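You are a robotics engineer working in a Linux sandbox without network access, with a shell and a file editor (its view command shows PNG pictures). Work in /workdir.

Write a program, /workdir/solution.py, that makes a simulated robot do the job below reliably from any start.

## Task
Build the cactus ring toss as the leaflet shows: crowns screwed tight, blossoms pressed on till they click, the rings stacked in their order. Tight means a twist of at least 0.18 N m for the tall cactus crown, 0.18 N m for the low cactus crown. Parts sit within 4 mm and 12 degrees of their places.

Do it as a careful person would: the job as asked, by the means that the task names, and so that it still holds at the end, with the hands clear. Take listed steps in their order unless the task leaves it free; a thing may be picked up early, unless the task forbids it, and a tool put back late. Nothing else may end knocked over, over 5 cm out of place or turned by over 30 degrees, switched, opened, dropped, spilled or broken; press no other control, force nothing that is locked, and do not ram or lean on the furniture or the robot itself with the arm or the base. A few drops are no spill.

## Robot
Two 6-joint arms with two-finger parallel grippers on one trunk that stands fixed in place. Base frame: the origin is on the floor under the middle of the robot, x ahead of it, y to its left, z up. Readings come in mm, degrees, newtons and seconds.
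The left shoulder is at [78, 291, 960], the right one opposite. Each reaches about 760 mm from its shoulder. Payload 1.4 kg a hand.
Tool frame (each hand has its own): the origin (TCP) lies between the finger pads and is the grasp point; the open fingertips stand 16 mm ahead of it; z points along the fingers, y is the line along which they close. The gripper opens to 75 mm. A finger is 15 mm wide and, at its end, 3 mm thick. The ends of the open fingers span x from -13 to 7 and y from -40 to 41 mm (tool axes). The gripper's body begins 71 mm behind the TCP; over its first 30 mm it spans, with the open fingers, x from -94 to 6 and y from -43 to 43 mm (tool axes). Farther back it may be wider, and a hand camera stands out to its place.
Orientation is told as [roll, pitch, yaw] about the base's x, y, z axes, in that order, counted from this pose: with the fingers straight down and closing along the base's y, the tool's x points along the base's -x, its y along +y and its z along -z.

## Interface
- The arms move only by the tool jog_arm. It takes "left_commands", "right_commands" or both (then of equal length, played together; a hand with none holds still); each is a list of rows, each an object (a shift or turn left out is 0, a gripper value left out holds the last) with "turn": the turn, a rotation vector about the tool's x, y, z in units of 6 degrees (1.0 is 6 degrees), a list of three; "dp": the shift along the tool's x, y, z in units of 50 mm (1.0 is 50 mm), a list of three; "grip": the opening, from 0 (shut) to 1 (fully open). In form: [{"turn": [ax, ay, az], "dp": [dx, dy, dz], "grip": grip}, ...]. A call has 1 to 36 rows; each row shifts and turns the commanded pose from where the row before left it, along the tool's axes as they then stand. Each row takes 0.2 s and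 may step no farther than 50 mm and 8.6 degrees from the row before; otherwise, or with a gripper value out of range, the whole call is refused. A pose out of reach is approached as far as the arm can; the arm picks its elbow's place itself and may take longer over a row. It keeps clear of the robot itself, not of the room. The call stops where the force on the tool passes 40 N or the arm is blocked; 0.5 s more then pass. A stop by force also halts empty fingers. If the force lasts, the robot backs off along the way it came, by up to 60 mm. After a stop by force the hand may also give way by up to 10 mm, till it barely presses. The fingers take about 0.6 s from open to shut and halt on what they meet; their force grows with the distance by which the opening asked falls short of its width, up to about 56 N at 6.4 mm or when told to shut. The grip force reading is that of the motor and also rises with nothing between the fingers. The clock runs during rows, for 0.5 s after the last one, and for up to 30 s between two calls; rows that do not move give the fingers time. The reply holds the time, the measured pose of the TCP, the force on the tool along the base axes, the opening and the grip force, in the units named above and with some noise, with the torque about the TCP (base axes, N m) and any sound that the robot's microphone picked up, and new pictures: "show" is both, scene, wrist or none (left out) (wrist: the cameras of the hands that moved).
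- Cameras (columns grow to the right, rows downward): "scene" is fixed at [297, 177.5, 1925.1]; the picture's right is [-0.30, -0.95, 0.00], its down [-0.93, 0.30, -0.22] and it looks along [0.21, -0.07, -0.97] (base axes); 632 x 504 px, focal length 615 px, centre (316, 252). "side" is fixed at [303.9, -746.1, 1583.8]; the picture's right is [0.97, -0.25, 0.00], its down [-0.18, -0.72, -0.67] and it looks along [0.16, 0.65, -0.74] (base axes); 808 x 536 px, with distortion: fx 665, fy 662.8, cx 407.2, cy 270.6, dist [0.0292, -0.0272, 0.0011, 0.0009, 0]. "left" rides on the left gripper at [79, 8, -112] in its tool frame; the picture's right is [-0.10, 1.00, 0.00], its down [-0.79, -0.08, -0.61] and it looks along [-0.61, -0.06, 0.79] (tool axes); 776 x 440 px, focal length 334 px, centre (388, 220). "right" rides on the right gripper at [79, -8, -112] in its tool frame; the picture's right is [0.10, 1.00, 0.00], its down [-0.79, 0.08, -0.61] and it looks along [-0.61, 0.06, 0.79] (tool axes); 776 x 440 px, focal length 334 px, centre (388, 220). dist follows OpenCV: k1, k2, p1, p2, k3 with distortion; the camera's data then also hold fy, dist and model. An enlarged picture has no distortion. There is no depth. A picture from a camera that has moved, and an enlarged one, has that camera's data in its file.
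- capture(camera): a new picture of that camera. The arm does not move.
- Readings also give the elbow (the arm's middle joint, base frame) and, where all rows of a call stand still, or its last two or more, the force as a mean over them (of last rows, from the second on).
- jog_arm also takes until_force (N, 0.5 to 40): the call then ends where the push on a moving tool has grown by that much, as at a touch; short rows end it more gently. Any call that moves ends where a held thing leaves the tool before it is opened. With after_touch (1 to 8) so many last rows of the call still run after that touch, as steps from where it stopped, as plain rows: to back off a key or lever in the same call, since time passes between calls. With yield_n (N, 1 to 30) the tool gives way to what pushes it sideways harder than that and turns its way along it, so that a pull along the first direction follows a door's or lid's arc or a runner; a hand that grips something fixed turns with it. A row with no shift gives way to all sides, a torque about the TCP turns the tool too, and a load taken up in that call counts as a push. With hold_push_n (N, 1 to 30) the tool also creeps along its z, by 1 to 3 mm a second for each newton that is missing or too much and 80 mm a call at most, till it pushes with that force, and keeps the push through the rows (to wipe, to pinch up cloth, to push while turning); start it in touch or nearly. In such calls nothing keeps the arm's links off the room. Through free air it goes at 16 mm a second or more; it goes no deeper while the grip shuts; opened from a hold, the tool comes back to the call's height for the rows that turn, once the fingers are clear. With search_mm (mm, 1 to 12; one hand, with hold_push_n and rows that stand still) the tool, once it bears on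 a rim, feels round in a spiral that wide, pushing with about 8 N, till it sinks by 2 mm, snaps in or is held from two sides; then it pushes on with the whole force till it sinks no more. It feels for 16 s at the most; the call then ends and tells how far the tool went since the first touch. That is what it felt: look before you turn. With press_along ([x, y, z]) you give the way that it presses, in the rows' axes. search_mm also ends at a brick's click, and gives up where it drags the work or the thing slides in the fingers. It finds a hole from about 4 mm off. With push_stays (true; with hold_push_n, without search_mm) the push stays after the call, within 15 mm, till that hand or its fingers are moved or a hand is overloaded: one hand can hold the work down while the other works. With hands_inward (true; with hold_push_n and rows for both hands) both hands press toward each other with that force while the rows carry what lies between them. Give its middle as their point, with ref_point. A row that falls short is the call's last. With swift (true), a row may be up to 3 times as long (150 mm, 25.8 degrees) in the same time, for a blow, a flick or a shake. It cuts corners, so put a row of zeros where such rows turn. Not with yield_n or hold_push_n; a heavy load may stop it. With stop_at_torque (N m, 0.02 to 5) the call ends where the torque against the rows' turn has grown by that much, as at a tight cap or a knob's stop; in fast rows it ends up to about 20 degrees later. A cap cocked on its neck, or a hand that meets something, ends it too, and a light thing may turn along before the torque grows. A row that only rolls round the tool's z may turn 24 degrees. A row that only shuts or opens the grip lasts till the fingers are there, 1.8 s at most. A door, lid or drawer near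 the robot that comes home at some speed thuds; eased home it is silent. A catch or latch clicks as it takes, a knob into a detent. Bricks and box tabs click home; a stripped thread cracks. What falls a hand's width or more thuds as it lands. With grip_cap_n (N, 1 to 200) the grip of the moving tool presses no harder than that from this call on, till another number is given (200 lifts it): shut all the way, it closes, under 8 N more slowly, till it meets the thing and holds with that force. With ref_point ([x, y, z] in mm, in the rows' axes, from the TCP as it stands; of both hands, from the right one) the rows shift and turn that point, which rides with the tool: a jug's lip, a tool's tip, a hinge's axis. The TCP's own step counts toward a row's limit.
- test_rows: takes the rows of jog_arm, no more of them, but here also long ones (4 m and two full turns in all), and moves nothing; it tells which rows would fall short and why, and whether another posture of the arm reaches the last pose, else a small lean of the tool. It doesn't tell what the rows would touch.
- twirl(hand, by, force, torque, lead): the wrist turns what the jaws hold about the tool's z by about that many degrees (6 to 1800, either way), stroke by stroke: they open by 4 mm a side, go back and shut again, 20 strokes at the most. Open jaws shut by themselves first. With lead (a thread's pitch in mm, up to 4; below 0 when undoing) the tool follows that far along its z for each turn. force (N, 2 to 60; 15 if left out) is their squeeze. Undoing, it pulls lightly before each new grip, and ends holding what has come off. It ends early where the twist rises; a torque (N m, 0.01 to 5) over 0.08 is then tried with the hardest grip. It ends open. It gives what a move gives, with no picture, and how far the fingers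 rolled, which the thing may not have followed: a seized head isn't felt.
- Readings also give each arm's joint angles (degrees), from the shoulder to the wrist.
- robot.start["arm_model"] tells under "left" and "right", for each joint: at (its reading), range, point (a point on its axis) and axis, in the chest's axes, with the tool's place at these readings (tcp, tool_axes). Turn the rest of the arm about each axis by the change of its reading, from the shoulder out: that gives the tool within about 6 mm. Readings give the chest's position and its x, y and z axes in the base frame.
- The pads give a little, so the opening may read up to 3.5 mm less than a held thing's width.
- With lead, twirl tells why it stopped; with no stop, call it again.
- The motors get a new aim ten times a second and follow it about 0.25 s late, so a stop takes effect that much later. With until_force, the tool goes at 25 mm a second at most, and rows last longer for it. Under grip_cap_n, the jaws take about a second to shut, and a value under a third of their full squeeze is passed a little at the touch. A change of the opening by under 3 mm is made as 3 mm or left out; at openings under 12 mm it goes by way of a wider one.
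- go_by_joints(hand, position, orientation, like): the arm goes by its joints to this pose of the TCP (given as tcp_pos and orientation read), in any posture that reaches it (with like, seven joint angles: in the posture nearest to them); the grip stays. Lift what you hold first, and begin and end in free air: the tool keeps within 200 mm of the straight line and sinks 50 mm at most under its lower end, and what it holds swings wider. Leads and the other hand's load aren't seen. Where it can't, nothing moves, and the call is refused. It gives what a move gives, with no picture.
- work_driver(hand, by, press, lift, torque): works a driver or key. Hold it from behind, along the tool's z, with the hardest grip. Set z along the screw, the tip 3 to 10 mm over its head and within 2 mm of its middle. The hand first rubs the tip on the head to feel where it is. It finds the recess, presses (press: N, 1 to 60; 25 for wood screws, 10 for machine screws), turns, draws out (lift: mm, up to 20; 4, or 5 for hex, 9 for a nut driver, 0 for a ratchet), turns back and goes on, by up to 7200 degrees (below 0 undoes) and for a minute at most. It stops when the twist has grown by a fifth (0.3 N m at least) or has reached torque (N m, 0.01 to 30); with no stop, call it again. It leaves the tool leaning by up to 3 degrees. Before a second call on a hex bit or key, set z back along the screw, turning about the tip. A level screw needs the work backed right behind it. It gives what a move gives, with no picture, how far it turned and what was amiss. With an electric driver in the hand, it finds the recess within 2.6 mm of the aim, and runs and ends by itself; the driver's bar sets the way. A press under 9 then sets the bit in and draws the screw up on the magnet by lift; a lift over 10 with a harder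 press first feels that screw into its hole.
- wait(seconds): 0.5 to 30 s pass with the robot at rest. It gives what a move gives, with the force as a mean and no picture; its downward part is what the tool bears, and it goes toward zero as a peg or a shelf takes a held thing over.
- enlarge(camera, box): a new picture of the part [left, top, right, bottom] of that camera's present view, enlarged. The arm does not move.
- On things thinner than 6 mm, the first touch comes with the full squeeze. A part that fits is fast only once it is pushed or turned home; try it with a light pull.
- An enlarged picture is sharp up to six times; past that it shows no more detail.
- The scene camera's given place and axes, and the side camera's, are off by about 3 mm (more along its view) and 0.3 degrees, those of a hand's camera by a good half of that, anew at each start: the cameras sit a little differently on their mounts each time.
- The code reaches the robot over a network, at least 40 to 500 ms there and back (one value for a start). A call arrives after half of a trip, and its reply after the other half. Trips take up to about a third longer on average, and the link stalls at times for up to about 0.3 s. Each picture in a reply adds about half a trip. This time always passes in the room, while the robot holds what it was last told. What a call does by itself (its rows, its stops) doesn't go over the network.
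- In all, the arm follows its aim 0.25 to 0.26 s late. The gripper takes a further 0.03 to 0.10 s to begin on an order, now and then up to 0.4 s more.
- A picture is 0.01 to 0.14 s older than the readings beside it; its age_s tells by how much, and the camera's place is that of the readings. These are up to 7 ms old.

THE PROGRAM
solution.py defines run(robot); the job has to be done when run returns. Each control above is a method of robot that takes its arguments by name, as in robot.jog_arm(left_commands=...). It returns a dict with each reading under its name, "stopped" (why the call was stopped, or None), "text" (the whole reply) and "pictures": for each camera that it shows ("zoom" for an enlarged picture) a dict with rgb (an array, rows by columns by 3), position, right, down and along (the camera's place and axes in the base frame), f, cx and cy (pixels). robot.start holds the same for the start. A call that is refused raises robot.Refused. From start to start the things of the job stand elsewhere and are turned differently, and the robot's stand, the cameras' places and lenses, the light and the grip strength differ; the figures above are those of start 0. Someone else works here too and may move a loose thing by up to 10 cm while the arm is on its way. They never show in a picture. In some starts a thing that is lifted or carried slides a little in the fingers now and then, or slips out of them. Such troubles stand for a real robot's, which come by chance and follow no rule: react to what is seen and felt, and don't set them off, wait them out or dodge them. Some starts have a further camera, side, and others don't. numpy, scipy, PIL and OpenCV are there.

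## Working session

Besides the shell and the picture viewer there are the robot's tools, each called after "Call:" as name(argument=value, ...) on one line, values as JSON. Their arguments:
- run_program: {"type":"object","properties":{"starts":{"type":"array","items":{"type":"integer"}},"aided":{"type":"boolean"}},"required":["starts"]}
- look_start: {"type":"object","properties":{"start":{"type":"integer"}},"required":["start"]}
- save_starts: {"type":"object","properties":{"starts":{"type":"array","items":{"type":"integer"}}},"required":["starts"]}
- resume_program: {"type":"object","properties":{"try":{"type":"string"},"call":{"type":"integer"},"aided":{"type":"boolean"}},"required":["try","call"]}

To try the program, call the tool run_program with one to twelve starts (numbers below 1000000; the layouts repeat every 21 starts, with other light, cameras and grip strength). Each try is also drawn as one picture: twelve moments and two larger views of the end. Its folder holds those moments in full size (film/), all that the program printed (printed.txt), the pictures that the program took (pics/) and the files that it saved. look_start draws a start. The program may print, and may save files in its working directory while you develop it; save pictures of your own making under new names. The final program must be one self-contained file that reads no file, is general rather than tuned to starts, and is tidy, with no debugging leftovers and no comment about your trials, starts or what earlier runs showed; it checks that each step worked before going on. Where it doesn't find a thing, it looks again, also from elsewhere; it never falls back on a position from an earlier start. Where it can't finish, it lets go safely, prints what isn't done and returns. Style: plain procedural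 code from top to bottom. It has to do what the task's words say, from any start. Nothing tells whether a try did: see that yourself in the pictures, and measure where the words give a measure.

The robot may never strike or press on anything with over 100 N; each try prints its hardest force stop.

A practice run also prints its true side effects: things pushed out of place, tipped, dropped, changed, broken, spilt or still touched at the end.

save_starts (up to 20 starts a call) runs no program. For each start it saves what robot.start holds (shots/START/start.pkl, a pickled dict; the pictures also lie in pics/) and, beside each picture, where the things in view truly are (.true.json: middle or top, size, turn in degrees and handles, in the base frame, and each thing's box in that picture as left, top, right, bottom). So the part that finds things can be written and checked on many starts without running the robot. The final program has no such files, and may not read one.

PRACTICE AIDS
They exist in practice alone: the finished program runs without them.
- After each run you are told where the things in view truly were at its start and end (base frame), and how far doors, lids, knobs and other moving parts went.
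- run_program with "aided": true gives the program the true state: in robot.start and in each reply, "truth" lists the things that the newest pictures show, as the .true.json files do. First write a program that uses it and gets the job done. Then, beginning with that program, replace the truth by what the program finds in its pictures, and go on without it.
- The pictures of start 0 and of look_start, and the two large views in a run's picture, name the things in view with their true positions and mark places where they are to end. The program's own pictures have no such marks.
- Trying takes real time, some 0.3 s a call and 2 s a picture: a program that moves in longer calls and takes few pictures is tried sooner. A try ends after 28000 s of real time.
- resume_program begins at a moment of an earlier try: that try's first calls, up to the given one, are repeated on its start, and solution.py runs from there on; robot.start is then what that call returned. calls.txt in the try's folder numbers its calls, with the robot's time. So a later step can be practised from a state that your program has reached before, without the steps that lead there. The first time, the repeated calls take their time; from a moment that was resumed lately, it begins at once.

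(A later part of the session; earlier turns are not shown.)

```bash
cd /workdir; cat src/p3_arms.py; cat tmp/d9.py
```

```text
# ---------------------------------------------------------------- the arms

LOWEST = np.array([-140, -88, 19, -88, -88, -118])
HIGHEST = np.array([140, 118, 175, 88, 88, 118])
BACKLASH = np.array([0.165, 0, 0, 0, 0.07, 0.05])  # degrees by which a joint trails its motor
LAG = BACKLASH + [0.2, 0.8, 0.45, 0.45, 0.4, 0.25]  # and, with the motor's friction, its command
SAG = np.array([0, 0.05, 0.1, 0, 0, 0])
STIFFNESS = np.array([1.4, 1.4, 1.4, 0.26, 0.175, 0.175])  # N m per degree
UPPER_ARM, FOREARM, CRANK, WRIST, HAND = 264.0, 252.24, 13.76, 74.0, np.array([44, 0, 166.3])
FULL_OPENING = 75.0


def links(q):
    """Upper arm, forearm, wrist and tool, seen from the shoulder, at the joint angles q."""
    upper = turn(Z, q[..., 0]) @ shift([20, 0, 0]) @ turn(Y, q[..., 1])
    fore = upper @ shift([0, 0, UPPER_ARM]) @ turn(Y, q[..., 2] - CRANK)
    wrist = fore @ shift([0, 0, FOREARM]) @ turn(Y, q[..., 3] + CRANK)
    return upper, fore, wrist, wrist @ shift([0, 0, WRIST]) @ turn(X, q[..., 4]) @ turn(Z, q[..., 5]) @ shift(HAND)


def angles(T, least_bend=0):
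    """Joint angles for a tool pose seen from the shoulder; one out of reach gets the least bend of the elbow."""
    centre = T[..., :3, 3] - T[..., :3, :3] @ HAND
    swing = bearing(centre)
    M = turn(Z, -swing)[..., :3, :3] @ T[..., :3, :3]
    pitch = np.arctan2(M[..., 0, 2], M[..., 2, 2]) % (2 * np.pi)
    out = norm(centre[..., :2], axis=-1) - 20 - WRIST * np.sin(pitch)
    up = centre[..., 2] - WRIST * np.cos(pitch)
    bend = np.arccos(np.clip((out ** 2 + up ** 2 - UPPER_ARM ** 2 - FOREARM ** 2) / (2 * UPPER_ARM * FOREARM), -1, 1))
    bend = np.maximum(bend, np.radians(least_bend))
    lean = np.arctan2(out, up) - np.arctan2(FOREARM * np.sin(bend), UPPER_ARM + FOREARM * np.cos(bend))
    rest = [lean, bend, pitch - lean - bend, -np.arcsin(np.clip(M[..., 1, 2], -1, 1)),
            np.arctan2(M[..., 1, 0], M[..., 1, 1])]
    return np.stack([swing, *np.degrees(rest)], axis=-1) + [0, 0, CRANK, -CRANK, 0, 0]


def flex(q):
    """Degrees by which the arm's own weight bends its joints."""
    upper, fore, pitch = np.moveaxis(np.radians(np.cumsum(q[..., 1:4], -1) - [0, CRANK, 0]), -1, 0)
    aside = np.radians(q[..., 4])
    hand = np.sin(pitch) * (1 + np.cos(aside)) / 2
    elbow = 0.15 * np.sin(fore) + 0.06 * hand
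    return np.stack([0 * hand, elbow + 0.28 * np.sin(upper), elbow, 0.7 * hand, 0.8 * np.sin(aside) * np.cos(pitch),
                     0 * hand], -1)


def frames(arm, q):
    return [arm.drift @ arm.base @ link for link in links(q + arm.offsets + flex(q))]


def tool_at(arm, q):
    return frames(arm, q)[3]


def joints_for(arm, T):
    q = angles(inverse(arm.drift @ arm.base) @ T, LOWEST[2] + 1 + arm.offsets[2] - CRANK) - arm.offsets
    return q - flex(q)


def leeway(q):
    """Degrees left to the nearest joint limit. The last few of the elbow's add no reach to speak of."""
    return np.minimum(q - LOWEST - [0, 0, 6, 0, 0, 0], HIGHEST - q).min(-1)


def read_pose(reply, name):
    T = shift(reply[name + '_tcp_pos'])
    T[:3, :3] = Rotation.from_euler('xyz', reply[name + '_orientation'], degrees=True).as_matrix()
    return T @ DOWN


def new_arm(name, side):
    start = world.robot.start
    shoulder = shift([60, 300 * side, 960])
    q = angles(inverse(shoulder) @ read_pose(start, name))
    mount = inverse(read_pose(start, name)) @ camera_pose(start['pictures'][name])
    return Record(name=name, side=side, shoulder=shoulder, base=shoulder, drift=np.eye(4), offsets=np.zeros(6),
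                  given_mount=mount, mount=mount, q=q, goal=q, command=q, opening=start[name + '_opening'],
                  held=None, grasp=None, gape=FULL_OPENING, escape=None, calibrated=False)


def other(arm):
    return world.arms[arm is world.arms[0]]


# ---------------------------------------------------------------- keeping clear

# Balls that fill the hand: x, y, z, radius. A finger's y counts from its inner face.
FINGER = np.array([[-3, 1.5, 13, 1.5], [5, 1.5, 13, 1.5], [4, 3, 3, 3.5], [-4, 3, 3, 3.5], [-12, 3, 3, 3.5],
                   [2, 5, -11, 5.5], [-10, 5, -11, 5.5], [-23, 4, -11, 4.5], [0, 7.5, -27, 8], [-18, 7.5, -27, 8],
                   [-36, 6, -27, 6.5], [-4, 11, -45, 11], [-26, 11, -45, 11], [-50, 9, -44, 9], [-70, 8, -52, 8],
                   [-86, 11, -58, 11], [-5, 20, -60, 11], [-32, 20, -60, 11], [-60, 20, -60, 11], [-86, 24, -58, 9]])
PALM = np.array([[x, y, -73, 13] for x in (-6, -44, -82) for y in (-31, 0, 31)]
                + [[-44, 0, z, 31] for z in (-100, -135, -170)]
                + [[x, 4, -119, 7] for x in (0, 20, 40, 60)] + [[82, 8, -117, 17]])
LIMBS = (np.array([[0, 0, 90, 45], [0, 0, 170, 45], [0, 0, 264, 58]]),
         np.array([[0, 0, 70, 50], [0, 0, 135, 45], [0, 0, 195, 40], [0, 0, 252, 40]]),
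         np.array([[0, 0, 35, 38], [-48, 0, 74, 34], [-75, 0, 74, 34]]))


def hand_balls(tools, opening, side):
    """Centres (one set for each tool pose) and radii of balls that fill a hand."""
    finger = FINGER[:, :3] + np.outer(np.broadcast_to(opening, len(tools)) / 2, [0, 1, 0])[:, None]
    groups = finger, finger * [1, -1, 1], PALM[:, :3] * [1, side, 1]
    return np.concatenate([placed(tools, g) for g in groups], axis=1), np.r_[FINGER[:, 3], FINGER[:, 3], PALM[:, 3]]


def balls(arm, q, opening, load=True):
    """Centres (one set for each row of q) and radii of balls that fill the arm and what it holds."""
    chain = frames(arm, q)
    groups = [(placed(frame, limb[:, :3]), limb[:, 3]) for frame, limb in zip(chain, LIMBS)]
    groups.append(hand_balls(chain[3], opening, arm.side))
    if arm.held and load:
        groups.append((placed(chain[3] @ arm.grasp, arm.held.kind.sparse), np.full(40, 2)))
    return np.concatenate([g[0] for g in groups], axis=1), np.concatenate([g[1] for g in groups])


def headroom(points, radii):
    """For each set of balls, the room over the table. The fingertips may come very near to it."""
    return ((points[..., 2] - world.table - radii) * np.where(radii < 4, 4, 1)).min(-1)


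def box_distance(x, y, z, half):
    return corner(corner(np.abs(x) - half[0], np.abs(y) - half[1]), np.abs(z) - half[2])


def room(points, radii, things, enough=30.0):
    """For each set of balls, the least distance to these things, as far as it is less than enough."""
    flat, sizes = points.reshape(-1, 3), np.tile(radii, len(points))
    x, y, z = flat.T.copy()
    least = np.full(len(flat), enough)
    for thing in things:
        middle, half = middle_of(thing), np.abs(thing.T[:3, :3]) @ thing.kind.half + enough
        near = np.flatnonzero(np.abs(y - middle[1]) - sizes < half[1])
        near = near[np.maximum(np.abs(x[near] - middle[0]) - half[0], z[near] - middle[2] - half[2]) < sizes[near]]
        if len(near):
            distance = thing.kind.solid(*local(thing.T, flat[near]).T.copy()) - sizes[near]
            least[near] = np.minimum(least[near], distance)
    return least.reshape(len(points), -1).min(1)


def clearance(arm, q, opening, things=None, load=True, partner=None, enough=30.0):
    """For each row of q, the distance to the nearest obstacle. partner: postures of the other arm to avoid."""
    points, radii = balls(arm, q, opening, load)
    beam = local(arm.base @ shift([-2, -300 * arm.side, -92]), points[:, 4:])
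    beam = box_distance(*np.moveaxis(beam, -1, 0), [123, 420, 26]) - radii[4:] - 6
    # Behind the board the room may overhang the table, so nothing high goes there.
    back = world.back[0] - 0.09 * np.abs(points[..., 1] - world.back[1])
    overhang = corner(back + 3 - points[..., 0], world.table + 348 - points[..., 2]) - radii
    if partner is not None and arm.calibrated:
        overhang *= 3  # it is reckoned with room to spare, so a way past it needs no further margin
    least = np.minimum(np.minimum(overhang.min(1), beam.min(1)), headroom(points, radii))
    things = [t for t in (world.things if things is None else things) if t is not arm.held]
    least = np.minimum(least, room(points, radii, things + world.fences, enough))
    if partner is not None:
        theirs, sizes = balls(other(arm), partner, other(arm).opening)
        for centre, size in zip(theirs[:, sizes > 8].reshape(-1, 3), np.tile(sizes[sizes > 8], len(theirs))):
            least = np.minimum(least, (norm(points - centre, axis=-1) - radii).min(1) - size - 25)
    return least


# ---------------------------------------------------------------- moving

def follow_motors(arm, pose):
    """Where the joints have been drawn to, now that the motors stand as for this pose of the tool."""
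    motors = angles(inverse(arm.shoulder) @ pose)
    arm.q = np.clip(arm.q, motors - BACKLASH, motors + BACKLASH)


def take_readings(reply):
    world.reply = reply
    for arm in world.arms:
        follow_motors(arm, read_pose(reply, arm.name))
        arm.opening = reply[arm.name + '_opening']


def rows_to(arm, commands):
    """The rows that take the arm's command through these joint angles."""
    rows = []
    for command in commands:
        step = gap(links(command)[3], links(arm.command)[3])
        pieces = int(max(norm(step[:3]) / 46, norm(step[3:]) / 7.8)) + 1
        poses = links(np.linspace(arm.command, command, pieces + 1))[3]
        for move in inverse(poses[:-1]) @ poses[1:]:
            rows.append({'dp': (move[:3, 3] / 50).tolist(),
                         'turn': (Rotation.from_matrix(move[:3, :3]).as_rotvec(degrees=True) / 6).tolist()})
        arm.command = command
    return rows


def rows_along(arm, path, extra=0):
    """Rows for a path of joint angles, each joint led by as much as its friction holds it back."""
    path = np.vstack([arm.goal, path])
    lead = LAG * np.tanh(np.diff(path, axis=0) / 0.02) - SAG
    for arm.goal in path:
        arm.q = np.clip(arm.q, arm.goal - 0.7, arm.goal + 0.7)
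    return rows_to(arm, np.clip(path[1:] + lead + extra, LOWEST + 0.5, HIGHEST - 0.5))


def start_afresh(arm):
    """The robot has made the arm's measured pose its command."""
    arm.goal = arm.command = angles(inverse(arm.shoulder) @ read_pose(world.reply, arm.name))


def play(arm, rows, **options):
    for first in range(0, len(rows), 36):
        take_readings(world.robot.jog_arm(**{arm.name + '_commands': rows[first:first + 36]}, **options))
        if world.reply['stopped']:
            for each in world.arms:
                start_afresh(each)
            raise Trouble(world.reply['stopped'])


def eased(count):
    share = np.arange(1, count + 1) / count
    return share - 0.7 * np.sin(2 * np.pi * share) / (2 * np.pi)


def joints_along(arm, poses):
    """Joint angles for tool poses that are in reach or very nearly so."""
    path = np.clip(joints_for(arm, poses), LOWEST + 0.6, HIGHEST - 0.6)
    if max(norm(gap(A, B) * [1, 1, 1, 1.5, 1.5, 1.5]) for A, B in zip(tool_at(arm, path), poses)) > 4:
        raise Trouble('a pose is out of reach')
    return path


def straight(arm, T, speed):
    """Joint angles along the straight way from the arm's goal to T, at about that many mm a second."""
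    start = tool_at(arm, arm.goal)
    step = gap(T, start)
    count = int(max(norm(step[:3]), 4 * norm(step[3:])) / (0.2 * speed)) + 1
    return joints_along(arm, np.array([nudged(start, step * share) for share in eased(count)]))


def glide(arm, T, speed=60):
    play(arm, rows_along(arm, straight(arm, T, speed)))


def settle(arm, tolerance=1.2):
    """In free air, work off what the joints still lack of their goal."""
    for _ in range(3):
        step = gap(tool_at(arm, arm.goal), tool_at(arm, arm.q))
        if norm(step[:3] * [1, 1, 0.7]) < tolerance:
            break
        lack = arm.goal - arm.q
        way = np.sign(lack) * (np.abs(lack) > [0.06, 0.12, 0.12, 0.2, 0.2, 0.4])
        lead = np.maximum(way * (arm.command - arm.goal + 0.8 * lack), way * (0.75 * way * LAG - SAG))
        play(arm, rows_to(arm, [np.where(way, arm.goal + way * np.minimum(lead, LAG + 1.5), arm.command)]))


def set_fingers(arm, opening, **options):
    play(arm, [{'grip': min(opening / FULL_OPENING, 1.0)}], **options)


def route(arm, goal):
    """Joint angles, from the arm's present goal on, between which the way to this goal is free, or None.

    The way keeps well above and away from things if it can, and comes closer only where it has to.
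    """
    ends = np.array([arm.goal, goal])
    tools = tool_at(arm, ends)
    partner = other(arm).q[None]
    at_ends = clearance(arm, ends, arm.opening, partner=partner)
    offsets = [(50, 0, 0), (110, 0, 0), (190, 0, 0), (20, 45, 0), (35, 70, 0), (110, 80, 0), (35, 150, 0), (110, 170, 0),
               (0, 50, 0), (5, 130, 0), (-15, 80, 0), (0, -70, 0), (50, -50, 0), (40, 20, 70), (40, 20, -70)]
    vias = [shift(heading(swing + 90) * aside - heading(swing) * back + [0, 0, up]) @ T
            for swing, T in zip(ends[:, 0], tools) for up, back, aside in offsets]
    vias += [tool(arm.shoulder[:3, 3] + heading(a) * out + [0, 0, up], a, tilt)
             for a in (*ends[:, 0], ends[:, 0].mean(), -15 * arm.side)
             for out, up, tilt in ((280, 50, 20), (380, 40, 35), (350, -90, 20), (480, -80, 45))]
    vias = joints_for(arm, np.array(vias))
    vias = vias[leeway(vias) > 2]
    nodes = np.vstack([ends, vias[clearance(arm, vias, arm.opening, partner=partner) > 3]])

    def length(a, b):
        return norm((nodes[a] - nodes[b]) * [9, 8, 6, 4, 3, 2])

    def risk(a, b):
        path = np.linspace(nodes[a], nodes[b], int(length(a, b) / 12) + 3)
        away = tool_at(arm, path)[:, None, :3, 3] - tools[:, :3, 3]
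        free = clearance(arm, path, arm.opening, partner=partner)
        for care, cost in ((1, 0), (0.5, 500), (0.15, 2000))[:3 if arm.calibrated else 1]:
            high = (away[..., 2] > 0.6 * care * norm(away[..., :2], axis=-1) - 12).any(1)
            high |= away[:, 0, 2] + tools[0, 2, 3] > world.table + 110
            margin = (np.minimum(at_ends, 3 + 5 * care) - 2 + 0.1 * care * norm(away, axis=-1)).min(1)
            if high.all() and (free > np.minimum(margin, 14 if arm.calibrated else 28)).all():
                return cost
        return np.inf

    queue, done = [(0.0, 0.0, [0], True)], set()
    while queue and queue[0][0] < np.inf:
        guess, cost, way, checked = heapq.heappop(queue)
        if way[-1] in done:
            continue
        if not checked:
            extra = risk(*way[-2:])
            heapq.heappush(queue, (guess + extra, cost + extra, way, True))
        elif way[-1] == 1:
            return nodes[way]
        else:
            done.add(way[-1])
            for i in set(range(len(nodes))) - done:
                so_far = cost + length(way[-1], i) + 60
                heapq.heappush(queue, (so_far + length(i, 1), so_far, way + [i], False))
    return None


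def travel(arm, goal):
    """Go to these joint angles by a free way."""
    def miss():
        return norm(gap(tool_at(arm, arm.goal), tool_at(arm, arm.q))[:3])

    if np.abs(goal - arm.goal).max() < 0.05:
        return
    way, path = route(arm, np.clip(goal, LOWEST + 0.6, HIGHEST - 0.6)), []
    if way is None:
        raise Trouble('no free way for the %s arm' % arm.name)
    for a, b in zip(way, way[1:]):
        steps = np.array([gap(B, A) for poses in [links(np.linspace(a, b, 9))[3]] for A, B in zip(poses, poses[1:])])
        count = max(norm(steps[:, :3], axis=1).max() / 3.5, norm(steps[:, 3:], axis=1).max() / 0.7, np.abs(b - a).max() / 5.5)
        path.append(a + np.outer(eased(int(count) + 2), b - a))
    play(arm, rows_along(arm, np.vstack(path)))
    if miss() > 15:
        # Rows may have fallen short, so the command is set anew: where it should be if that is near.
        if miss() > 70:
            start_afresh(arm)
        T = arm.shoulder @ links(arm.command)[3] @ DOWN
        take_readings(world.robot.go_by_joints(
            hand=arm.name, position=T[:3, 3].tolist(), like=world.reply[arm.name + '_joint angles'],
            orientation=Rotation.from_matrix(T[:3, :3]).as_euler('xyz', degrees=True).tolist()))
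        if miss() > 30 or np.abs(goal - arm.goal).max() > 2:
            raise Trouble('the %s arm did not get where it was sent' % arm.name)


def park(arm):
    travel(arm, angles(inverse(arm.shoulder) @ tool([215, 550 * arm.side, 1030], 55 * arm.side, 10)))


exec(open('tmp/d5.py').read().split("if __name__=='__main__':\n  for s in (")[0])
ims=[]
for s in map(int,sys.argv[1:]):
    setup(s); dist=lambda t:min(norm((middle_of(t)-a.base[:3,3])[:2]) for a in world.arms)
    for p in sorted([p for p in loose_parts() if not 260<dist(p)<620],key=dist):
        for k in range(5):
            if can_be_moved(p): break
            t0=time.time(); w=plan_drag(p)
            if not w: _print(s,p.kind.name,middle_of(p),'NONE'); break
            w.to=shift(w.move)@p.T; T=p.T@w.grip; m=middle_of(p)
            im=np.full((200,200,3),255,np.uint8); px=lambda P:np.stack([100-(P[...,1]-m[1])*.9,70-(P[...,0]-m[0])*.9],-1).astype(int)
            for t in world.things:
                for a in px(placed(t.T,t.kind.skin)): cv2.circle(im,tuple(map(int,a)),1,(0,160,0) if t is p else (200,200,200),-1)
            for a in px(placed(w.to,p.kind.skin[::3])): cv2.circle(im,tuple(map(int,a)),0,(255,100,0),-1)
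            for U in (T,shift(w.move)@T):
              for a in px(placed(U,np.linspace(FINGER[[0, 1]], FINGER[[7, 5]], 7).reshape(-1, 4)[:,:3]*[1,0,1])): cv2.circle(im,tuple(map(int,a)),1,(0,0,255),-1)
            cv2.putText(im,str(s),(2,14),0,.5,(0,0,0)); ims.append(im)
            _print(s,p.kind.name,m,'%.0f'%dist(p),tyt(T),'cost %.1f climb %.1f'%(w.cost,w.climb),'tip z %.0f'%(placed(T,np.array([[0,0,15.]]))[0,2]-world.table),'move',w.move[:2],'%.1fs'%(time.time()-t0),flush=True)
            p.T=w.to
ims+=[0*ims[0]]*(-len(ims)%6); cv2.imwrite('tmp/a.png',np.vstack([np.hstack(ims[i:i+6]) for i in range(0,len(ims),6)]))
```

```bash
cd /workdir; cat src/p4_look.py; cat src/t_drag.py src/t_part.py src/dev.py src/hooks.py
```

```text
# ---------------------------------------------------------------- looking

SIGHT = np.array([-0.34, 0, 0.94])  # the middle of what a hand camera sees past the fingers, in tool axes


def hide_arms(view, skip=None):
    """Blank out whatever the arms cover in a picture."""
    mask = np.zeros(view.labels.shape, np.uint8)
    for arm in world.arms:
        centres, radii = balls(arm, arm.q[None], arm.opening, load=False)
        if arm is not skip:
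            paint(mask, view, centres[0], radii + (3 if arm.calibrated else 15))
            continue
        for side in (1, -1):
            wedge = np.array([[7, 0, 16], [-6, 0, 16], [7, 4, 16], [7, 25, -52], [-94, 0, -50], [7, 0, -60]])
            wedge = (wedge + [0, arm.opening / 2, 0]) * [1, side, 1]
            xy = pixels(view, placed(view.eye.T @ inverse(arm.mount), wedge)).astype(np.int32)
            cv2.fillConvexPoly(mask, cv2.convexHull(xy), 1)
        mask[int(view.centre[1] + 0.3 * view.f):] = 1
    view.labels[(cv2.dilate(mask, square(9)) > 0) & np.isin(view.labels, (TABLE, WHITE))] = OTHER
    return view


def box_around(view, point):
    """The part of a whole picture that shows about 300 mm across, around the point."""
    size = np.array(view.rgb.shape[1::-1])
    part = size * min(0.5, 300 * view.f / norm(point - view.eye.T[:3, 3]) / size[0])
    start = np.clip(pixels(view, point[None])[0] - part / 2, 0, size - part)
    return [int(v) for v in (*start, *(start + part))]


def scene_view(point=None):
    """A picture from the scene camera, enlarged around the point if one is given."""
    if point is None:
        picture = world.robot.capture(camera='scene')['pictures']['scene']
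    else:
        picture = world.robot.enlarge(camera='scene', box=box_around(world.overview, point))['pictures']['zoom']
    return hide_arms(new_view(picture, 'scene', world.scene_eye))


def look_closer(views, point):
    """Put an enlarged picture of the point before these views, unless one of them is that already."""
    if not any(in_picture(view, point, 0.17) for view in views if view is not world.overview):
        views.insert(0, scene_view(point))


def hand_view(arm, point=None):
    """A picture from the hand's camera, enlarged around the point if one is given."""
    if point is None:
        picture = world.robot.capture(camera=arm.name)['pictures'][arm.name]
    else:
        whole = world.robot.start['pictures'][arm.name]
        lens = Record(eye=Record(T=tool_at(arm, arm.q) @ arm.mount), f=whole['f'], rgb=whole['rgb'],
                      centre=np.array([whole['cx'], whole['cy']]))
        picture = world.robot.enlarge(camera=arm.name, box=box_around(lens, point))['pictures']['zoom']
    follow_motors(arm, camera_pose(picture) @ inverse(arm.given_mount))
    eye = posed(inverse(arm.drift) @ tool_at(arm, arm.q) @ arm.mount, CALIBRATED if arm.calibrated else UNCALIBRATED)
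    view = hide_arms(new_view(picture, arm.name, eye), skip=arm)
    view.q = arm.q
    return view


def trust_eye(arm, view):
    """From now on reckon the hand's place from where the fit has put its camera."""
    arm.drift = view.eye.T @ inverse(view.eye.expected)


def aim_camera(arm, target, yaw, tilt, distance, partner):
    """Bring the hand's camera to see the target, as nearly from the wished side and distance as may be.

    partner: postures of the other arm that must stay free. Tells whether a place was found.
    """
    turns, tips, steps = combinations(np.arange(-48, 49, 12), np.arange(-20, 21, 10), [0, 60, 130, 220, 330])
    poses = tool([0, 0, 0], yaw + turns, tilt + tips - 20)
    sight = poses[:, :3, :3] @ SIGHT
    eyes = target - (distance + steps)[:, None] * sight
    q = joints_for(arm, shift(eyes - poses[:, :3, :3] @ arm.mount[:3, 3]) @ poses)
    cost = (turns / 25) ** 2 + np.abs(tips) / 15 + steps / 150
    usable = np.flatnonzero(leeway(q) > 5)
    if len(usable):
        lines = target - sight[usable, None] * np.arange(40, 260, 8.0)[:, None]
        centres, radii = balls(other(arm), partner[:1], other(arm).opening, load=False)
        free = (norm(lines[:, :, None] - centres[0, radii > 8], axis=-1) - radii[radii > 8]).min((1, 2))
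        things = [t for t in world.things if t is not other(arm).held]
        cost[usable] += 3 * (np.minimum(free, room(lines, np.zeros(lines.shape[1]), things)) < 12)
        free = clearance(arm, q[usable], arm.opening, enough=60.0, partner=partner)
        usable = usable[free > (20 if arm.calibrated else 50)]
    for goal in q[usable[np.argsort(cost[usable])[:24:3]]]:
        if route(arm, goal) is not None:
            travel(arm, goal)
            return True
    return False


def bring_round(view):
    """Turn a camera whose direction is known only roughly till the map falls on the right colours."""
    points = np.vstack([placed(t.T, t.kind.probes[::2 if t.kind.colour == WOOD else 15]) for t in world.things])
    colours = np.concatenate([[t.kind.colour] * len(t.kind.probes[::2 if t.kind.colour == WOOD else 15])
                              for t in world.things])
    grid = np.arange(-9, 9.1, 1.5)
    turns = Rotation.from_rotvec(np.column_stack(combinations(grid, grid, grid[2:-2:2])), degrees=True).as_matrix()
    p = local(view.eye.T, points) @ turns
    xy = view.centre + view.f * p[..., :2] / np.maximum(p[..., 2:], 1)
    scores = np.zeros(len(turns))
    for colour in set(colours) - {WHITE}:
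        merit = (view.labels == colour) - 0.4 * (view.labels == TABLE)
        scores += sample(cv2.GaussianBlur(merit.astype(np.float32), (0, 0), 4), xy[:, colours == colour]).sum(1)
    view.eye.T[:3, :3] = view.eye.T[:3, :3] @ turns[scores.argmax()]


def fit_arm(arm, views):
    """Find the joint offsets, the shoulder's place and the camera's seat that explain these views."""
    def adopt(x):
        arm.offsets, arm.base, arm.mount = x[:6], nudged(arm.shoulder, np.r_[x[6:11], 0]), nudged(arm.given_mount, x[11:])

    def misfit(x):
        adopt(x)
        eyes = tool_at(arm, np.array([v.q for v in views])) @ arm.mount
        misses = np.array([w @ gap(eye, v.eye.T) for w, eye, v in zip(whiten, eyes, views)])
        return np.r_[(misses / np.sqrt(1 + norm(misses, axis=1, keepdims=True) / 4)).ravel(), x / leeways]

    leeways = np.array([2.5] * 6 + [15, 8, 8, 0.4, 1] + [1.8] * 3 + [0.2] * 3)
    slack = np.diag([0.15] * 3 + [0.003] * 3)
    whiten = [np.linalg.cholesky(inverse(inverse(v.eye.firmness) + slack)).T for v in views]
    adopt(least_squares(misfit, np.zeros(17), x_scale=leeways).x)
    arm.calibrated = True
    for view in views:
        view.eye.T = tool_at(arm, view.q) @ arm.mount
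        view.eye.expected, view.eye.play = view.eye.T.copy(), CALIBRATED


def face_board(views):
    """The board's outline is the same both ways round; its posts tell which way it lies."""
    posts = np.array([[x, 0, z] for x, top in ((TALL_POST, 130), (MID_POST, 84)) for z in range(40, top, 5)])
    ways = [world.board.T, world.board.T @ turn(Z, 180)]
    shown = [np.concatenate([seen_labels(v, placed(T, posts)) for v in views]) for T in ways]
    world.board.T = ways[np.argmax([np.sum(s == WOOD) - 2 * np.isin(s, (TABLE, WHITE)).sum() for s in shown])]
    world.board.expected = world.board.T.copy()


def find_leaflet(views):
    """Box in the broad patch behind the board where no camera has seen the bare table."""
    centre = world.board.T[:3, 3]
    x, y = np.meshgrid(np.arange(70, 250, 4.0), np.arange(-520, 520, 4.0), indexing='ij')
    points = centre + np.stack([x, y, 0 * x], -1)
    labels = np.array([seen_labels(view, points) for view in views])
    paper, bare = (labels == WHITE).sum(0), (labels == TABLE).sum(0)
    covered = cv2.morphologyEx((paper > 1.5 * bare).astype(np.uint8), cv2.MORPH_CLOSE, square(9))
    covered = cv2.morphologyEx(covered, cv2.MORPH_OPEN, np.ones((7, 21), np.uint8))
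    _, patches, boxes, _ = cv2.connectedComponentsWithStats(covered)
    lean, front, middle, half = 0.0, 85.0, 0.0, 220.0
    if len(boxes) > 1:
        patch = patches == 1 + boxes[1:, 4].argmax()
        across = np.flatnonzero(patch.any(0))
        side, edge = y[0, across], x[patch.argmax(0)[across], 0]
        lean = np.median((edge[len(edge) // 2:][:len(edge) // 2] - edge[:len(edge) // 2]) / (4 * (len(edge) // 2)))
        front = np.percentile(edge - lean * side, 30)
        foot = side[edge - lean * side < front + 14]
        middle, half = (foot.min() + foot.max()) / 2, np.ptp(foot) / 2 + 6

    def shape(a, b, c):
        return box_distance(a - 0.15 * c - 110, b, c - 150, [114, half, 150])

    T = shift(centre + [front + lean * middle, middle, 0]) @ turn(Z, -np.degrees(np.arctan(lean)))
    box = Record(solid=shape, middle=np.array([130, 0, 150]), half=np.array([140, half, 150]))
    world.fences = [new_thing(box, T, FIXED)]


def review(views, things, least=0.7):
    """Fit these things to fresh views, and strike those from the map that the views don't bear out."""
    fit(views, with_landmarks(things), (3, 1.5, 0.8, 0.5))
    for thing in things:
        score, shown = agreement(best_views(views, thing), thing)
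        if shown > 0.5 and thing is not world.board:
            thing.score = score
            if score < (least if thing.kind.colour == GREEN else 0.5):
                world.things.remove(thing)


def follow_board(views):
    """Find the board again, should it have been shifted; what is on it goes along."""
    board = world.board
    fit(views, assembly(), (5, 3, 1.5, 0.8), eyes=False)
    if agreement(views, board)[0] < 0.6:
        world.things.remove(board)
        found = identify(views, views[-1], board.T[:3, 3] + [0, 0, 12], [board.kind])
        world.things.append(board)
        if found and found.score > agreement(views, board)[0]:
            board.T = found.T @ turn(Z, 180 * (found.T[:3, 0] @ board.T[:3, 0] < 0))
            for thing in assembly()[1:]:
                thing.T = board.T @ thing.seat


def survey():
    """With the arms aside, bring the map up to date from the scene camera. Gives the views taken."""
    for arm in sorted(world.arms, key=lambda a: -tool_at(a, a.q)[2, 3]):
        park(arm)
    world.overview = scene_view()
    views, doubtful = [world.overview], []
    if world.board:
        follow_board(views)
    for thing in (t for t in world.things if t is not world.board and not t.carrier):
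        score, shown = agreement([world.overview], thing)
        thing.usual = score if thing.usual is None else thing.usual  # from above, part of it may be hidden for good
        if shown > 0.5 and score < min(0.6, 0.7 * thing.usual):
            doubtful.append(thing)
            look_closer(views, middle_of(thing))
    if doubtful:
        review(views, doubtful)
    discover(views, [WOOD])
    for colour in PART_COLOURS:
        for seed in blobs(world.overview, colour) if lacking(colour, 0.7) else []:
            look_closer(views, seed)
    discover(views)
    return views


def look_about(arm):
    """Hand pictures of the arm's half of the table from many postures."""
    views = []
    for x, y, yaw, tilt, distance in ((-110, 380, 45, 35, 320), (60, 330, 5, 55, 400), (-170, 200, 0, 22, 330),
                                      (0, 60, -20, 60, 330), (-20, 170, -85, 42, 330), (-190, -40, -75, 38, 320),
                                      (0, 150, 25, 45, 330)):
        target = world.board.T[:3, 3] + [x, y * arm.side, 0]
        if aim_camera(arm, target, yaw * arm.side, tilt, distance, other(arm).q[None]):
            views.append(hand_view(arm))
    park(arm)
    return views


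def look_for(arm, part):
    """Strike a part from the map and search for it with the hand's camera, around where it was."""
    world.things.remove(part)
    point, known, views = middle_of(part), list(world.things), []
    for aside in (0, 35 * arm.side, -35 * arm.side):
        if aim_camera(arm, point, bearing(point - arm.base[:3, 3]) + aside, 55, 270, other(arm).q[None]):
            views.insert(0, hand_view(arm))
            fit(views[:1], with_landmarks([]))
            world.things = list(known)
            discover(views, [part.kind.colour])
            found = [t for t in world.things if t not in known]
            for thing in found:
                thing.usual = None
            if any(t.kind is part.kind and t.score > 0.85 for t in found):
                return


def get_bearings():
    """Map the table and learn how the arms and their cameras really stand."""
    above = survey()
    if world.board is None:
        raise Trouble('the board is not to be seen')
    world.board.play = np.array([30, 30, 100, 0.05, 0.05, 30])
    fit(above, [world.board], eyes=False)
    rise = world.board.T[2, 3] - world.table
    world.table += rise
    world.board.play, world.board.expected = LEVEL, world.board.T.copy()
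    for thing in world.things:
        thing.expected[2, 3] += rise * (thing is not world.board)
    fit(above, world.things, eyes=False)
    world.back = world.board.T[:2, 3] + [70, 0]
    world.fences = [new_thing(world.board.kind, world.board.T @ turn(Z, 180), FIXED)]
    own = [look_about(arm) for arm in world.arms]
    views = own[0] + own[1]
    for view in views:
        bring_round(view)
        fit([view], [new_thing(t.kind, t.T, FIXED) for t in world.things], (12, 8, 6, 4, 3, 2, 1.5, 1))
    face_board(views)
    for arm, its in zip(world.arms, own):
        fit_arm(arm, its)
    world.scene_eye.play = np.array([3, 3, 4, 0.3, 0.3, 0.3])
    for last in (False, True):
        find_leaflet(above[-1:] + views)
        review(above + views, list(world.things), least=0.85 if last else 0.75)
        discover(above + views, (WOOD,) + PART_COLOURS)
        for view in views:
            view.eye.play = UNCALIBRATED
        fit(above + views, world.things, (3, 2, 1, 0.6, 0.5))
        for arm, its in zip(world.arms, own):
            fit_arm(arm, its)
    world.scene_eye.expected, world.scene_eye.play = world.scene_eye.T.copy(), FIXED
    for thing in world.things:
        thing.usual = None
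    world.board.score, world.home = 1.0, world.board.T[:3, 3].copy()
    world.field = cv2.convexHull(np.vstack([placed(t.T, t.kind.sparse)[:, :2] for t in world.things]).astype(np.float32))


def set_up(robot):
    world.__dict__.update(robot=robot, things=[], board=None, fences=[], tints={}, reply=robot.start,
                          dice=np.random.default_rng(0), mishaps=0)
    world.arms = [new_arm('left', 1), new_arm('right', -1)]
    world.table = world.arms[0].shoulder[2, 3] - 240
    world.back = np.array([520.0, 0.0])
    world.scene_eye = posed(camera_pose(robot.start['pictures']['scene']), FIXED)




def run(robot):
    set_up(robot)
    steps = leaflet_steps()
    get_bearings()
    for _ in range(5):
        try:
            above = survey()
            dist = lambda t: min(norm((middle_of(t) - a.base[:3, 3])[:2]) for a in world.arms)
            stuck = sorted([p for p in loose_parts() if not 260 < dist(p) < 620 and not can_be_moved(p)], key=dist)
            print('stuck', [(p.kind.name, middle_of(p)) for p in stuck])
            if not stuck:
                break
            for p in stuck: look_closer(above, middle_of(p))
            make_way(stuck, above)
        except Trouble as e:
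            print('TROUBLE', e); recover()
    survey()


def run(robot):
    set_up(robot)
    steps = leaflet_steps()
    get_bearings()
    failed = set()
    for step in steps:
        if step.post not in failed:
            carry_out(step)
            if not step.done:
                failed.add(step.post)
                try: recover()
                except Trouble as e: print('recover', e); break
    survey()
PATIENCE = 2


# ---- dev recorder
import builtins as _b, pickle as _pk, os as _os, time as _time, traceback as _tb, sys as _sys, re as _re
exec(open('/workdir/src/draw.py').read()); exec(open('/workdir/src/hooks.py').read())
_run = run
class _Rec:
    def __init__(s, robot):
        s.r = robot; s.Refused = robot.Refused; s.start = robot.start; s.f = open('rec.pkl', 'wb'); s.n = 0; s.put('start', {}, robot.start)
    def put(s, name, kw, r):
        c = dict(r)
        if c.get('pictures'):
            c['pictures'] = {k: {**p, 'rgb': cv2.imencode('.png', p['rgb'], [cv2.IMWRITE_PNG_COMPRESSION, 1])[1]} for k, p in c['pictures'].items()}
        _pk.dump((name, kw, c), s.f); s.f.flush()
    def __getattr__(s, name):
        def call(**kw):
            s.n += 1
            try: r = getattr(s.r, name)(**kw)
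            except s.Refused as e:
                s.put(name, kw, {'refused': str(e)}); raise
            s.put(name, kw, r)
            odd = [l for l in r['text'].split('\n') if not _re.match(r'(t:|left_|right_|chest|left joints|right joints|taken|enlarged)', l)]
            odd = [l for l in odd if not l.startswith('stops so')]
            if odd and name == 'jog_arm': print('  SAYS', odd)
            return r
        return call
def print(*a):
    with open('log.txt', 'a') as f: _b.print('[%d t%.0f c%.0f]' % (world.robot.n, world.reply['t'], _time.process_time()), *a, file=f)
def run(robot):
    np.set_printoptions(precision=1, suppress=True, linewidth=200)
    try: _run(_Rec(robot))
    except Exception:
        print(_tb.format_exc()); _b.print(_tb.format_exc()[-300:])
    _b.print(open('log.txt').read().strip().split('\n')[-1][:300])
# dev hooks: logging, overlays, world snapshots
import pickle as _pk, os as _os, io as _io
SUMMARY=[]; QUIET=False
def START(): return int(_os.getcwd().split('start')[-1].split('_')[0])
class _P(_pk.Pickler):
    def persistent_id(s,o):
        if o is world.robot: return ('robot',)
        if isinstance(o,Record) and 'solid' in o.__dict__: return ('kind',o.name) if 'name' in o.__dict__ else ('box',float(o.half[1]))
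        if isinstance(o,Record) and 'labels' in o.__dict__: return ('none',)
        if isinstance(o,np.ndarray):
            for n in ('FIXED','RESTING','LEVEL','LEANING','MOUNTED'):
                if o is globals()[n]: return ('g',n)
    def reducer_override(s,o):
        if isinstance(o,Record): return (dict,(),None,None,iter([('__r',1)]+list(o.__dict__.items())))
        return NotImplemented
def save_world(f,extra=None):
    d={k:v for k,v in world.__dict__.items() if k!='reply'}; d['t']=world.reply['t']
    _P(open(f,'wb')).dump((d,extra))
def load_world(f,robot):
    class U(_pk.Unpickler):
        def persistent_load(s,p):
            if p[0]=='robot': return robot
            if p[0]=='kind': return KINDS[p[1]]
            if p[0]=='g': return globals()[p[1]]
            if p[0]=='box': return Record(solid=lambda a,b,c,h=p[1]:box_distance(a-.15*c-110,b,c-150,[114,h,150]),middle=np.array([130,0,150]),half=np.array([140,p[1],150]))
    memo={}
    def conv(o):
        if isinstance(o,dict):
            if id(o) in memo: return memo[id(o)]
            if '__r' in o:
                r=memo[id(o)]=Record(); r.__dict__.update({k:conv(v) for k,v in o.items() if k!='__r'}); return r
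            return {k:conv(v) for k,v in o.items()}
        if isinstance(o,(list,tuple)): return type(o)(conv(v) for v in o)
        return o
    raw=U(open(f,'rb')).load(); d,extra=conv(raw); world.__dict__.update(d); world.reply={'t':d['t']}
    for t in world.things+world.fences: t.__dict__.setdefault('usual',1.0)
    if 'home' not in d: world.home=world.board.T[:3,3].copy()
    return extra
def crop(v,c,things,size=300,mm=150):
    xy=pixels(v,c[None])[0]; k=size/(mm*v.f/norm(c-v.eye.T[:3,3])); M=np.array([[k,0,size/2-k*xy[0]],[0,k,size/2-k*xy[1]]])
    w=Record(**v.__dict__); w.rgb=cv2.warpAffine(v.rgb,M,(size,size)); w.f=v.f*k; w.centre=k*v.centre+M[:,2]
    return draw(w,[t for t in things if norm(middle_of(t)-c)<mm/2+t.kind.radius])
def tyt(T): return 'y%.0f t%.0f s%.0f'%(bearing(T[:3,2]),np.degrees(np.arccos(-T[2,2])),np.degrees(np.arcsin(T[2,1])))
def wrap(name,before=None,after=None):
    f=globals()[name]
    def g(*a,**k):
        if before: before(*a,**k)
        r=f(*a,**k)
        if after: after(r,*a,**k)
        return r
    globals()[name]=g
def _fit_after(r,views,things,scales=None,eyes=True,focus=None):
    if focus is not None and not QUIET:
        _os.makedirs('o',exist_ok=True); vs=[v for v in views if v is not world.overview and in_picture(v,focus)]
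        _pk.dump(([(v.camera,cv2.imencode('.jpg',v.rgb,[1,95])[1],v.f,v.centre,v.eye.T) for v in vs],[(t.kind.name,t.T,t.score) for t in things],focus),open('o/%04d.pkl'%world.robot.n,'wb'))
        print('   fit eyes',*[gap(v.eye.T,v.eye.expected) for v in views if v.camera!='scene'],things[0].kind.name,'%.2f'%agreement(views,things[0])[0])
wrap('fit',after=_fit_after)
wrap('take',lambda w,ab:print(' take',w.arm.name,w.part.kind.name,middle_of(w.part),tyt(w.part.T@w.grip),'->','GOAL' if w.final else 'stage',w.to[:3,3],tyt(w.to@w.grip),'cost %.1f'%w.cost),
     lambda r,w,ab:print('   held',w.arm.opening))
def _sb(arm,*a): arm._g=arm.grasp
wrap('sight',_sb,lambda r,arm,focus,w=None:print('   sight slip',gap(arm.grasp,arm._g),'part-board',gap(inverse(world.board.T)@arm.held.T,np.eye(4))[:3],'up',arm.held.T[:2,2]*57.3,['%.2f'%agreement([v],world.board,.002)[0] for v in r] if w else ''))
wrap('feel_round',after=lambda r,arm,place,w,**k:print('   felt',gap(held_pose(arm),place)))
wrap('lower',after=lambda r,arm,place,wiggle=0:print('   lower to %.1f'%(place[2,3]-world.table),r,'lag',gap(held_pose(arm),place),'F',world.reply[arm.name+'_ft_force']))
wrap('find_on_post',after=lambda r,step,spin,views:print('   on post',step.kind.name,gap(r.T,on_post(step,step.height,spin)),'%.2f'%r.score))
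wrap('stroke',after=lambda r,arm,start,centre,sweep,pace,tq:print('   stroke %.0f'%r[0],r[1],pace,'board %.1f'%bearing(world.board.T[:3,0]),'z',['%.1f'%(t.T[2,3]-world.table) for t in assembly() if 'crown' in t.kind.name]))
wrap('plan_strokes',after=lambda r,c:r and print(' strokes',r.arm.name,tyt(c.T@r.grip),r.sweep))
wrap('read_hole',after=lambda r,v,t:print('   hole',middle_of(t),'%.1f'%r,'yaw %.1f'%wrapped(bearing(t.T[:3,0]),90)))
wrap('survey',after=lambda r:print(' survey',len(r),'things',len(world.things),'board',world.board and (world.board.T[:2,3],round(bearing(world.board.T[:3,0]),1)),[(t.kind.name,round(t.score,2)) for t in world.things if t.score<.8]))
wrap('press_home',after=lambda r,arm,T:print('   pressed',r))
wrap('drag',lambda w,ab:print(' drag',w.arm.name,w.part.kind.name,middle_of(w.part),tyt(w.part.T@w.grip),'at',w.grip[:3,3],'by',w.move,'climb %.1f'%w.climb))
wrap('pull_board',lambda w,ab:print(' pull',w.arm.name,middle_of(w.part),tyt(w.part.T@w.grip),'by',w.move))
wrap('look_for',after=lambda r,arm,part:print('   looked for',middle_of(part),[(middle_of(t),'%.2f'%t.score) for t in loose_parts() if t.kind is part.kind]))
def _gb(r):
    if not QUIET: save_world('w_map.pkl')
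    print('BEARINGS table %.1f'%world.table,*[(a.offsets,gap(a.base,a.shoulder)) for a in world.arms])
wrap('get_bearings',after=_gb)
_ls=leaflet_steps
def leaflet_steps():
    global STEPS
    STEPS=_ls(); return STEPS
def _co(step):
    if not QUIET: save_world('w_%02d.pkl'%STEPS.index(step),(world.robot.n,STEPS))
    print('STEP',STEPS.index(step),step.kind.name)
wrap('carry_out',_co,lambda r,step:SUMMARY.append('%d%s%s'%(STEPS.index(step),'' if step.done else 'FAIL','!'*world.mishaps)))
```

```bash
cd /workdir; cat tmp/top.py; cat tmp/d5.py; cat tmp/rep.py; cat tmp/dry.py; cat tmp/ev.sh tmp/lg.sh
```

```text
# top view of maps
exec(open('tmp/dry.py').read().split("if __name__=='__main__':\n  for s in [")[0])
COL={GREEN:(0,160,0),WOOD:(90,160,200),LIME:(0,220,150)}
def top(x0=170,y0=620,w=310,h=330,k=.5):
    im=np.full((h,w,3),255,np.uint8); px=lambda p:np.stack([(y0-p[...,1])*k,h-(p[...,0]-x0)*k],-1).astype(int)
    for t in sorted(world.things,key=lambda t:t.kind.colour!=WOOD):
        P=placed(t.T,t.kind.skin); P=P[np.argsort(P[:,2])]
        for p,z in zip(px(P),P[:,2]): cv2.circle(im,tuple(map(int,p)),2 if t.kind.colour==WOOD else 1,tuple(int(c*min(1.4,.5+(z-world.table)/50)) for c in COL.get(t.kind.colour,(200,0,200))),-1)
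    for f in world.fences: cv2.polylines(im,[px(placed(f.T,np.array([[110,-f.kind.half[1],0],[-4,-f.kind.half[1],0],[-4,f.kind.half[1],0],[110,f.kind.half[1],0]])))],False,(0,0,0))
    for a in world.arms: cv2.circle(im,tuple(map(int,px(a.base[:3,3]))),int(745*k),(0,0,255),1)
    return im
if __name__=='__main__':
    ims=[]
    for s in map(int,sys.argv[1:]):
        setup(s); im=top(); cv2.putText(im,str(s),(4,20),0,.7,(0,0,0),2); ims.append(im)
    ims+=[0*ims[0]]*(-len(ims)%4); cv2.imwrite('tmp/a.png',np.vstack([np.hstack(ims[i:i+4]) for i in range(0,len(ims),4)]))
exec(open('tmp/dry.py').read().split("if __name__=='__main__':\n  for s in [")[0])
np.set_printoptions(precision=1,suppress=True,linewidth=200)
def preset(s,k):
    global STEP
    setup(s); steps=leaflet_steps()
    for STEP in steps[:k]:
        ps=[t for t in loose_parts() if t.kind is STEP.kind]; part=min(ps,key=lambda t:min(norm((middle_of(t)-a.base[:3,3])[:2]) for a in world.arms))
        part.seat=shift([STEP.post,0,STEP.height])@turn(Z,STEP.turns[0]); part.T=world.board.T@part.seat; part.carrier=world.board
    STEP=steps[k]; return STEP
if __name__=='__main__':
  for s in (3,14,15,10):
    st=preset(s,5); g=goal_options(st); K=st.kind
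    parts=[t for t in loose_parts() if t.kind is K]; so=start_options(parts[0])
    G=g[0]; P=G.places[G.place]; cr=[]
    for h,arm in enumerate(world.arms):
        m=np.flatnonzero(G.hand==h)
        if len(m): cr.append(crowding(arm,parts[0],*passage(P[m]@K.grips[G.grip[m]],K.widths[G.grip[m]],G.rises[G.place[m]],True)))
    cr=np.concatenate(cr) if cr else np.zeros(0)
    _print(s,'goal',len(G.cost),'roomy',(cr<np.inf).sum(),'start',len(so.cost),middle_of(parts[0]),'board yaw',bearing(world.board.T[:3,0]))
    ok=G.grip[cr<np.inf] if len(cr) else []
    res=[options_at(K,p) for p in stages(K)]
    _print('  stage grips',[len(set(r.grip)) for r in res],'common',[len(set(r.grip)&set(ok)) for r in res])
    for i in list(ok)[:8]: _print('   ',i,K.grips[i][:3,3],tyt(K.grips[i]),K.widths[i])
def edit(f,*pairs):
    s=open('/workdir/src/'+f).read()
    for a,b in zip(pairs[::2],pairs[1::2]):
        assert s.count(a)==1,(s.count(a),a); s=s.replace(a,b)
    open('/workdir/src/'+f,'w').write(s)
def swap(f,name,new):
    import re
    s=open('/workdir/src/'+f).read(); a=s.index('def '+name+'('); m=re.search(r'\n\n\n',s[a:]); b=a+m.start()+1 if m else len(s)
    open('/workdir/src/'+f,'w').write(s[:a]+new.lstrip('\n')+s[b:])
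# kinematic dry run: perfect arms, no pictures.  usage: dry.py [-v] layouts...
import os,glob
exec(open('tmp/pl.py').read().split("if __name__")[0])
VERB='-v' in sys.argv
H=open('src/hooks.py').read(); exec(H[:H.index('def _fit_after')])
_print=print
ROWS=[0,0]
def play(arm,rows,**o):
    ROWS[0]+=len(rows); ROWS[1]+=1+len(rows)//36; arm.q=arm.goal
    if 'grip' in rows[0]:
        arm.opening=rows[0]['grip']*75 or WIDTH[0]
    world.reply={'text':'click','stopped':None,arm.name+'_ft_torque':[0,0,TW[0]],'t':0}
WIDTH=[33]; TW=[0]
def hand_view(arm,point=None): return Record(eye=posed(tool_at(arm,arm.q)@arm.mount,FIXED),camera=arm.name)
def scene_view(p=None): return Record()
def fit(*a,**k): pass
def agreement(*a): return 1.,1.
def look_closer(*a): pass
def read_hole(*a): return 0
def trust_eye(*a): pass
_sg=sight
def sight(arm,f,w=None):
    r=_sg(arm,f,w); arm.held.T=held_pose(arm); return r
def follow_board(v): pass
def discover(*a): pass
def blobs(*a): return []
OUT=[]
def _t(w,ab):
    WIDTH[0]=w.width; OUT.append('%s%.0f'%(w.arm.name[0],np.degrees(np.arccos(-(w.part.T@w.grip)[2,2])))+('/%.0f'%np.degrees(np.arccos(-(w.to@w.grip)[2,2]))+('v%.0f'%(w.to[2,3]-world.table-STEP.height) if w.to[2,3]-world.table-STEP.height>4 else '') if w.final else '>'))
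wrap('take',_t)
def _s(arm,start,centre,sweep,pace,tq): WIDTH[0]=33
wrap('stroke',_s)
_st=stroke
def stroke(*a):
    r=_st(*a); return (5,True) if STEP.turned>1080 else r
wrap('plan_strokes',after=lambda r,c:r and OUT.append('[%s%.0f,%.0f]'%(r.arm.name[0],np.degrees(np.arccos(-(c.T@r.grip)[2,2])),r.sweep)))
def look_for(arm,part): pass
_sd=set_down
def set_down(arm,place):
    p=arm.held; _sd(arm,place)
    if p.kind.name=='cactus arm' and .1<abs(place[2,1])<.2:
        side=np.sign(place[2,1]); R=p.kind.rests[int(side<0)]; p.T=place@inverse(leaning(R[None])[0])@R; p.expected=p.T.copy(); OUT.append('T')
def _d(w,ab): WIDTH[0]=0; OUT.append('D%.0f,%.0f(%.0f@%.0f)'%(np.degrees(np.arccos(-(w.part.T@w.grip)[2,2])),norm((middle_of(w.part)-w.arm.base[:3,3])[:2]),norm(w.move),bearing(w.move)))
wrap('drag',_d)
_adv=advance
def advance(st):
    if len([o for o in OUT if o[0]=='D'])>12: raise Trouble('many drags')
    _adv(st)
def _p(w,ab): WIDTH[0]=w.width; OUT.append('PULL%.0f@%.0f '%(norm(w.move),bearing(w.move)))
wrap('pull_board',_p)
def print(*a):
    OUT.append('{'+str(a[0]).split(': ')[-1][:22]+'}')
if os.path.exists('tmp/dryhook.py'): exec(open('tmp/dryhook.py').read())
PATIENCE=2
def setup(s):
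    f=sorted(glob.glob('maps/%d_*.pkl'%s))
    setw(s); world.robot.Refused=KeyError
    if f: load_world(f[-1],world.robot)
    for a in world.arms: a.calibrated=True; a.q=a.goal
    return bool(f)
if __name__=='__main__':
  for s in [int(a) for a in sys.argv[1:] if a.isdigit()]:
    real=setup(s); t0=time.time(); OUT.clear(); ROWS[:]=0,0
    for k,STEP in enumerate(leaflet_steps()):
        OUT.append(' %d:'%k); carry_out(STEP)
        if not STEP.done:
            OUT.append('FAIL')
            for a in world.arms: a.held=a.escape=None
            if not STEP.part:
                part=[t for t in loose_parts() if t.kind is STEP.kind][0]; part.seat=shift([STEP.post,0,STEP.height])@turn(Z,STEP.turns[0]); part.T=world.board.T@part.seat; part.carrier=world.board
    _print(s,'*'*real,'%.0f'%world.board.T[0,3],''.join(OUT).replace('{out of reach}'*3,'{oor}'),'| sim %.0fs cpu %.0fs'%(ROWS[0]*.2+ROWS[1]*.9,time.time()-t0),flush=True)
#!/bin/bash
# events only
for d in "$@"; do echo "== $d"; W=${W:-150} /workdir/tmp/lg.sh $d | grep -E '^\[[0-9]+ t[0-9]+\] +(SAYS|recover|Trace|pressed|[a-z ]+: )|^[A-Za-z]' | grep -v 'torque grew'; done
#!/bin/bash
# lg.sh run_start [grep-v pattern]
sed 's/np.float64//g; s/array//g; s/  */ /g; s/\[ /[/g; s/ c[0-9]*\]/]/; s/ \]/]/g' /workdir/runs/$1/log.txt | cut -c1-${W:-190}
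```

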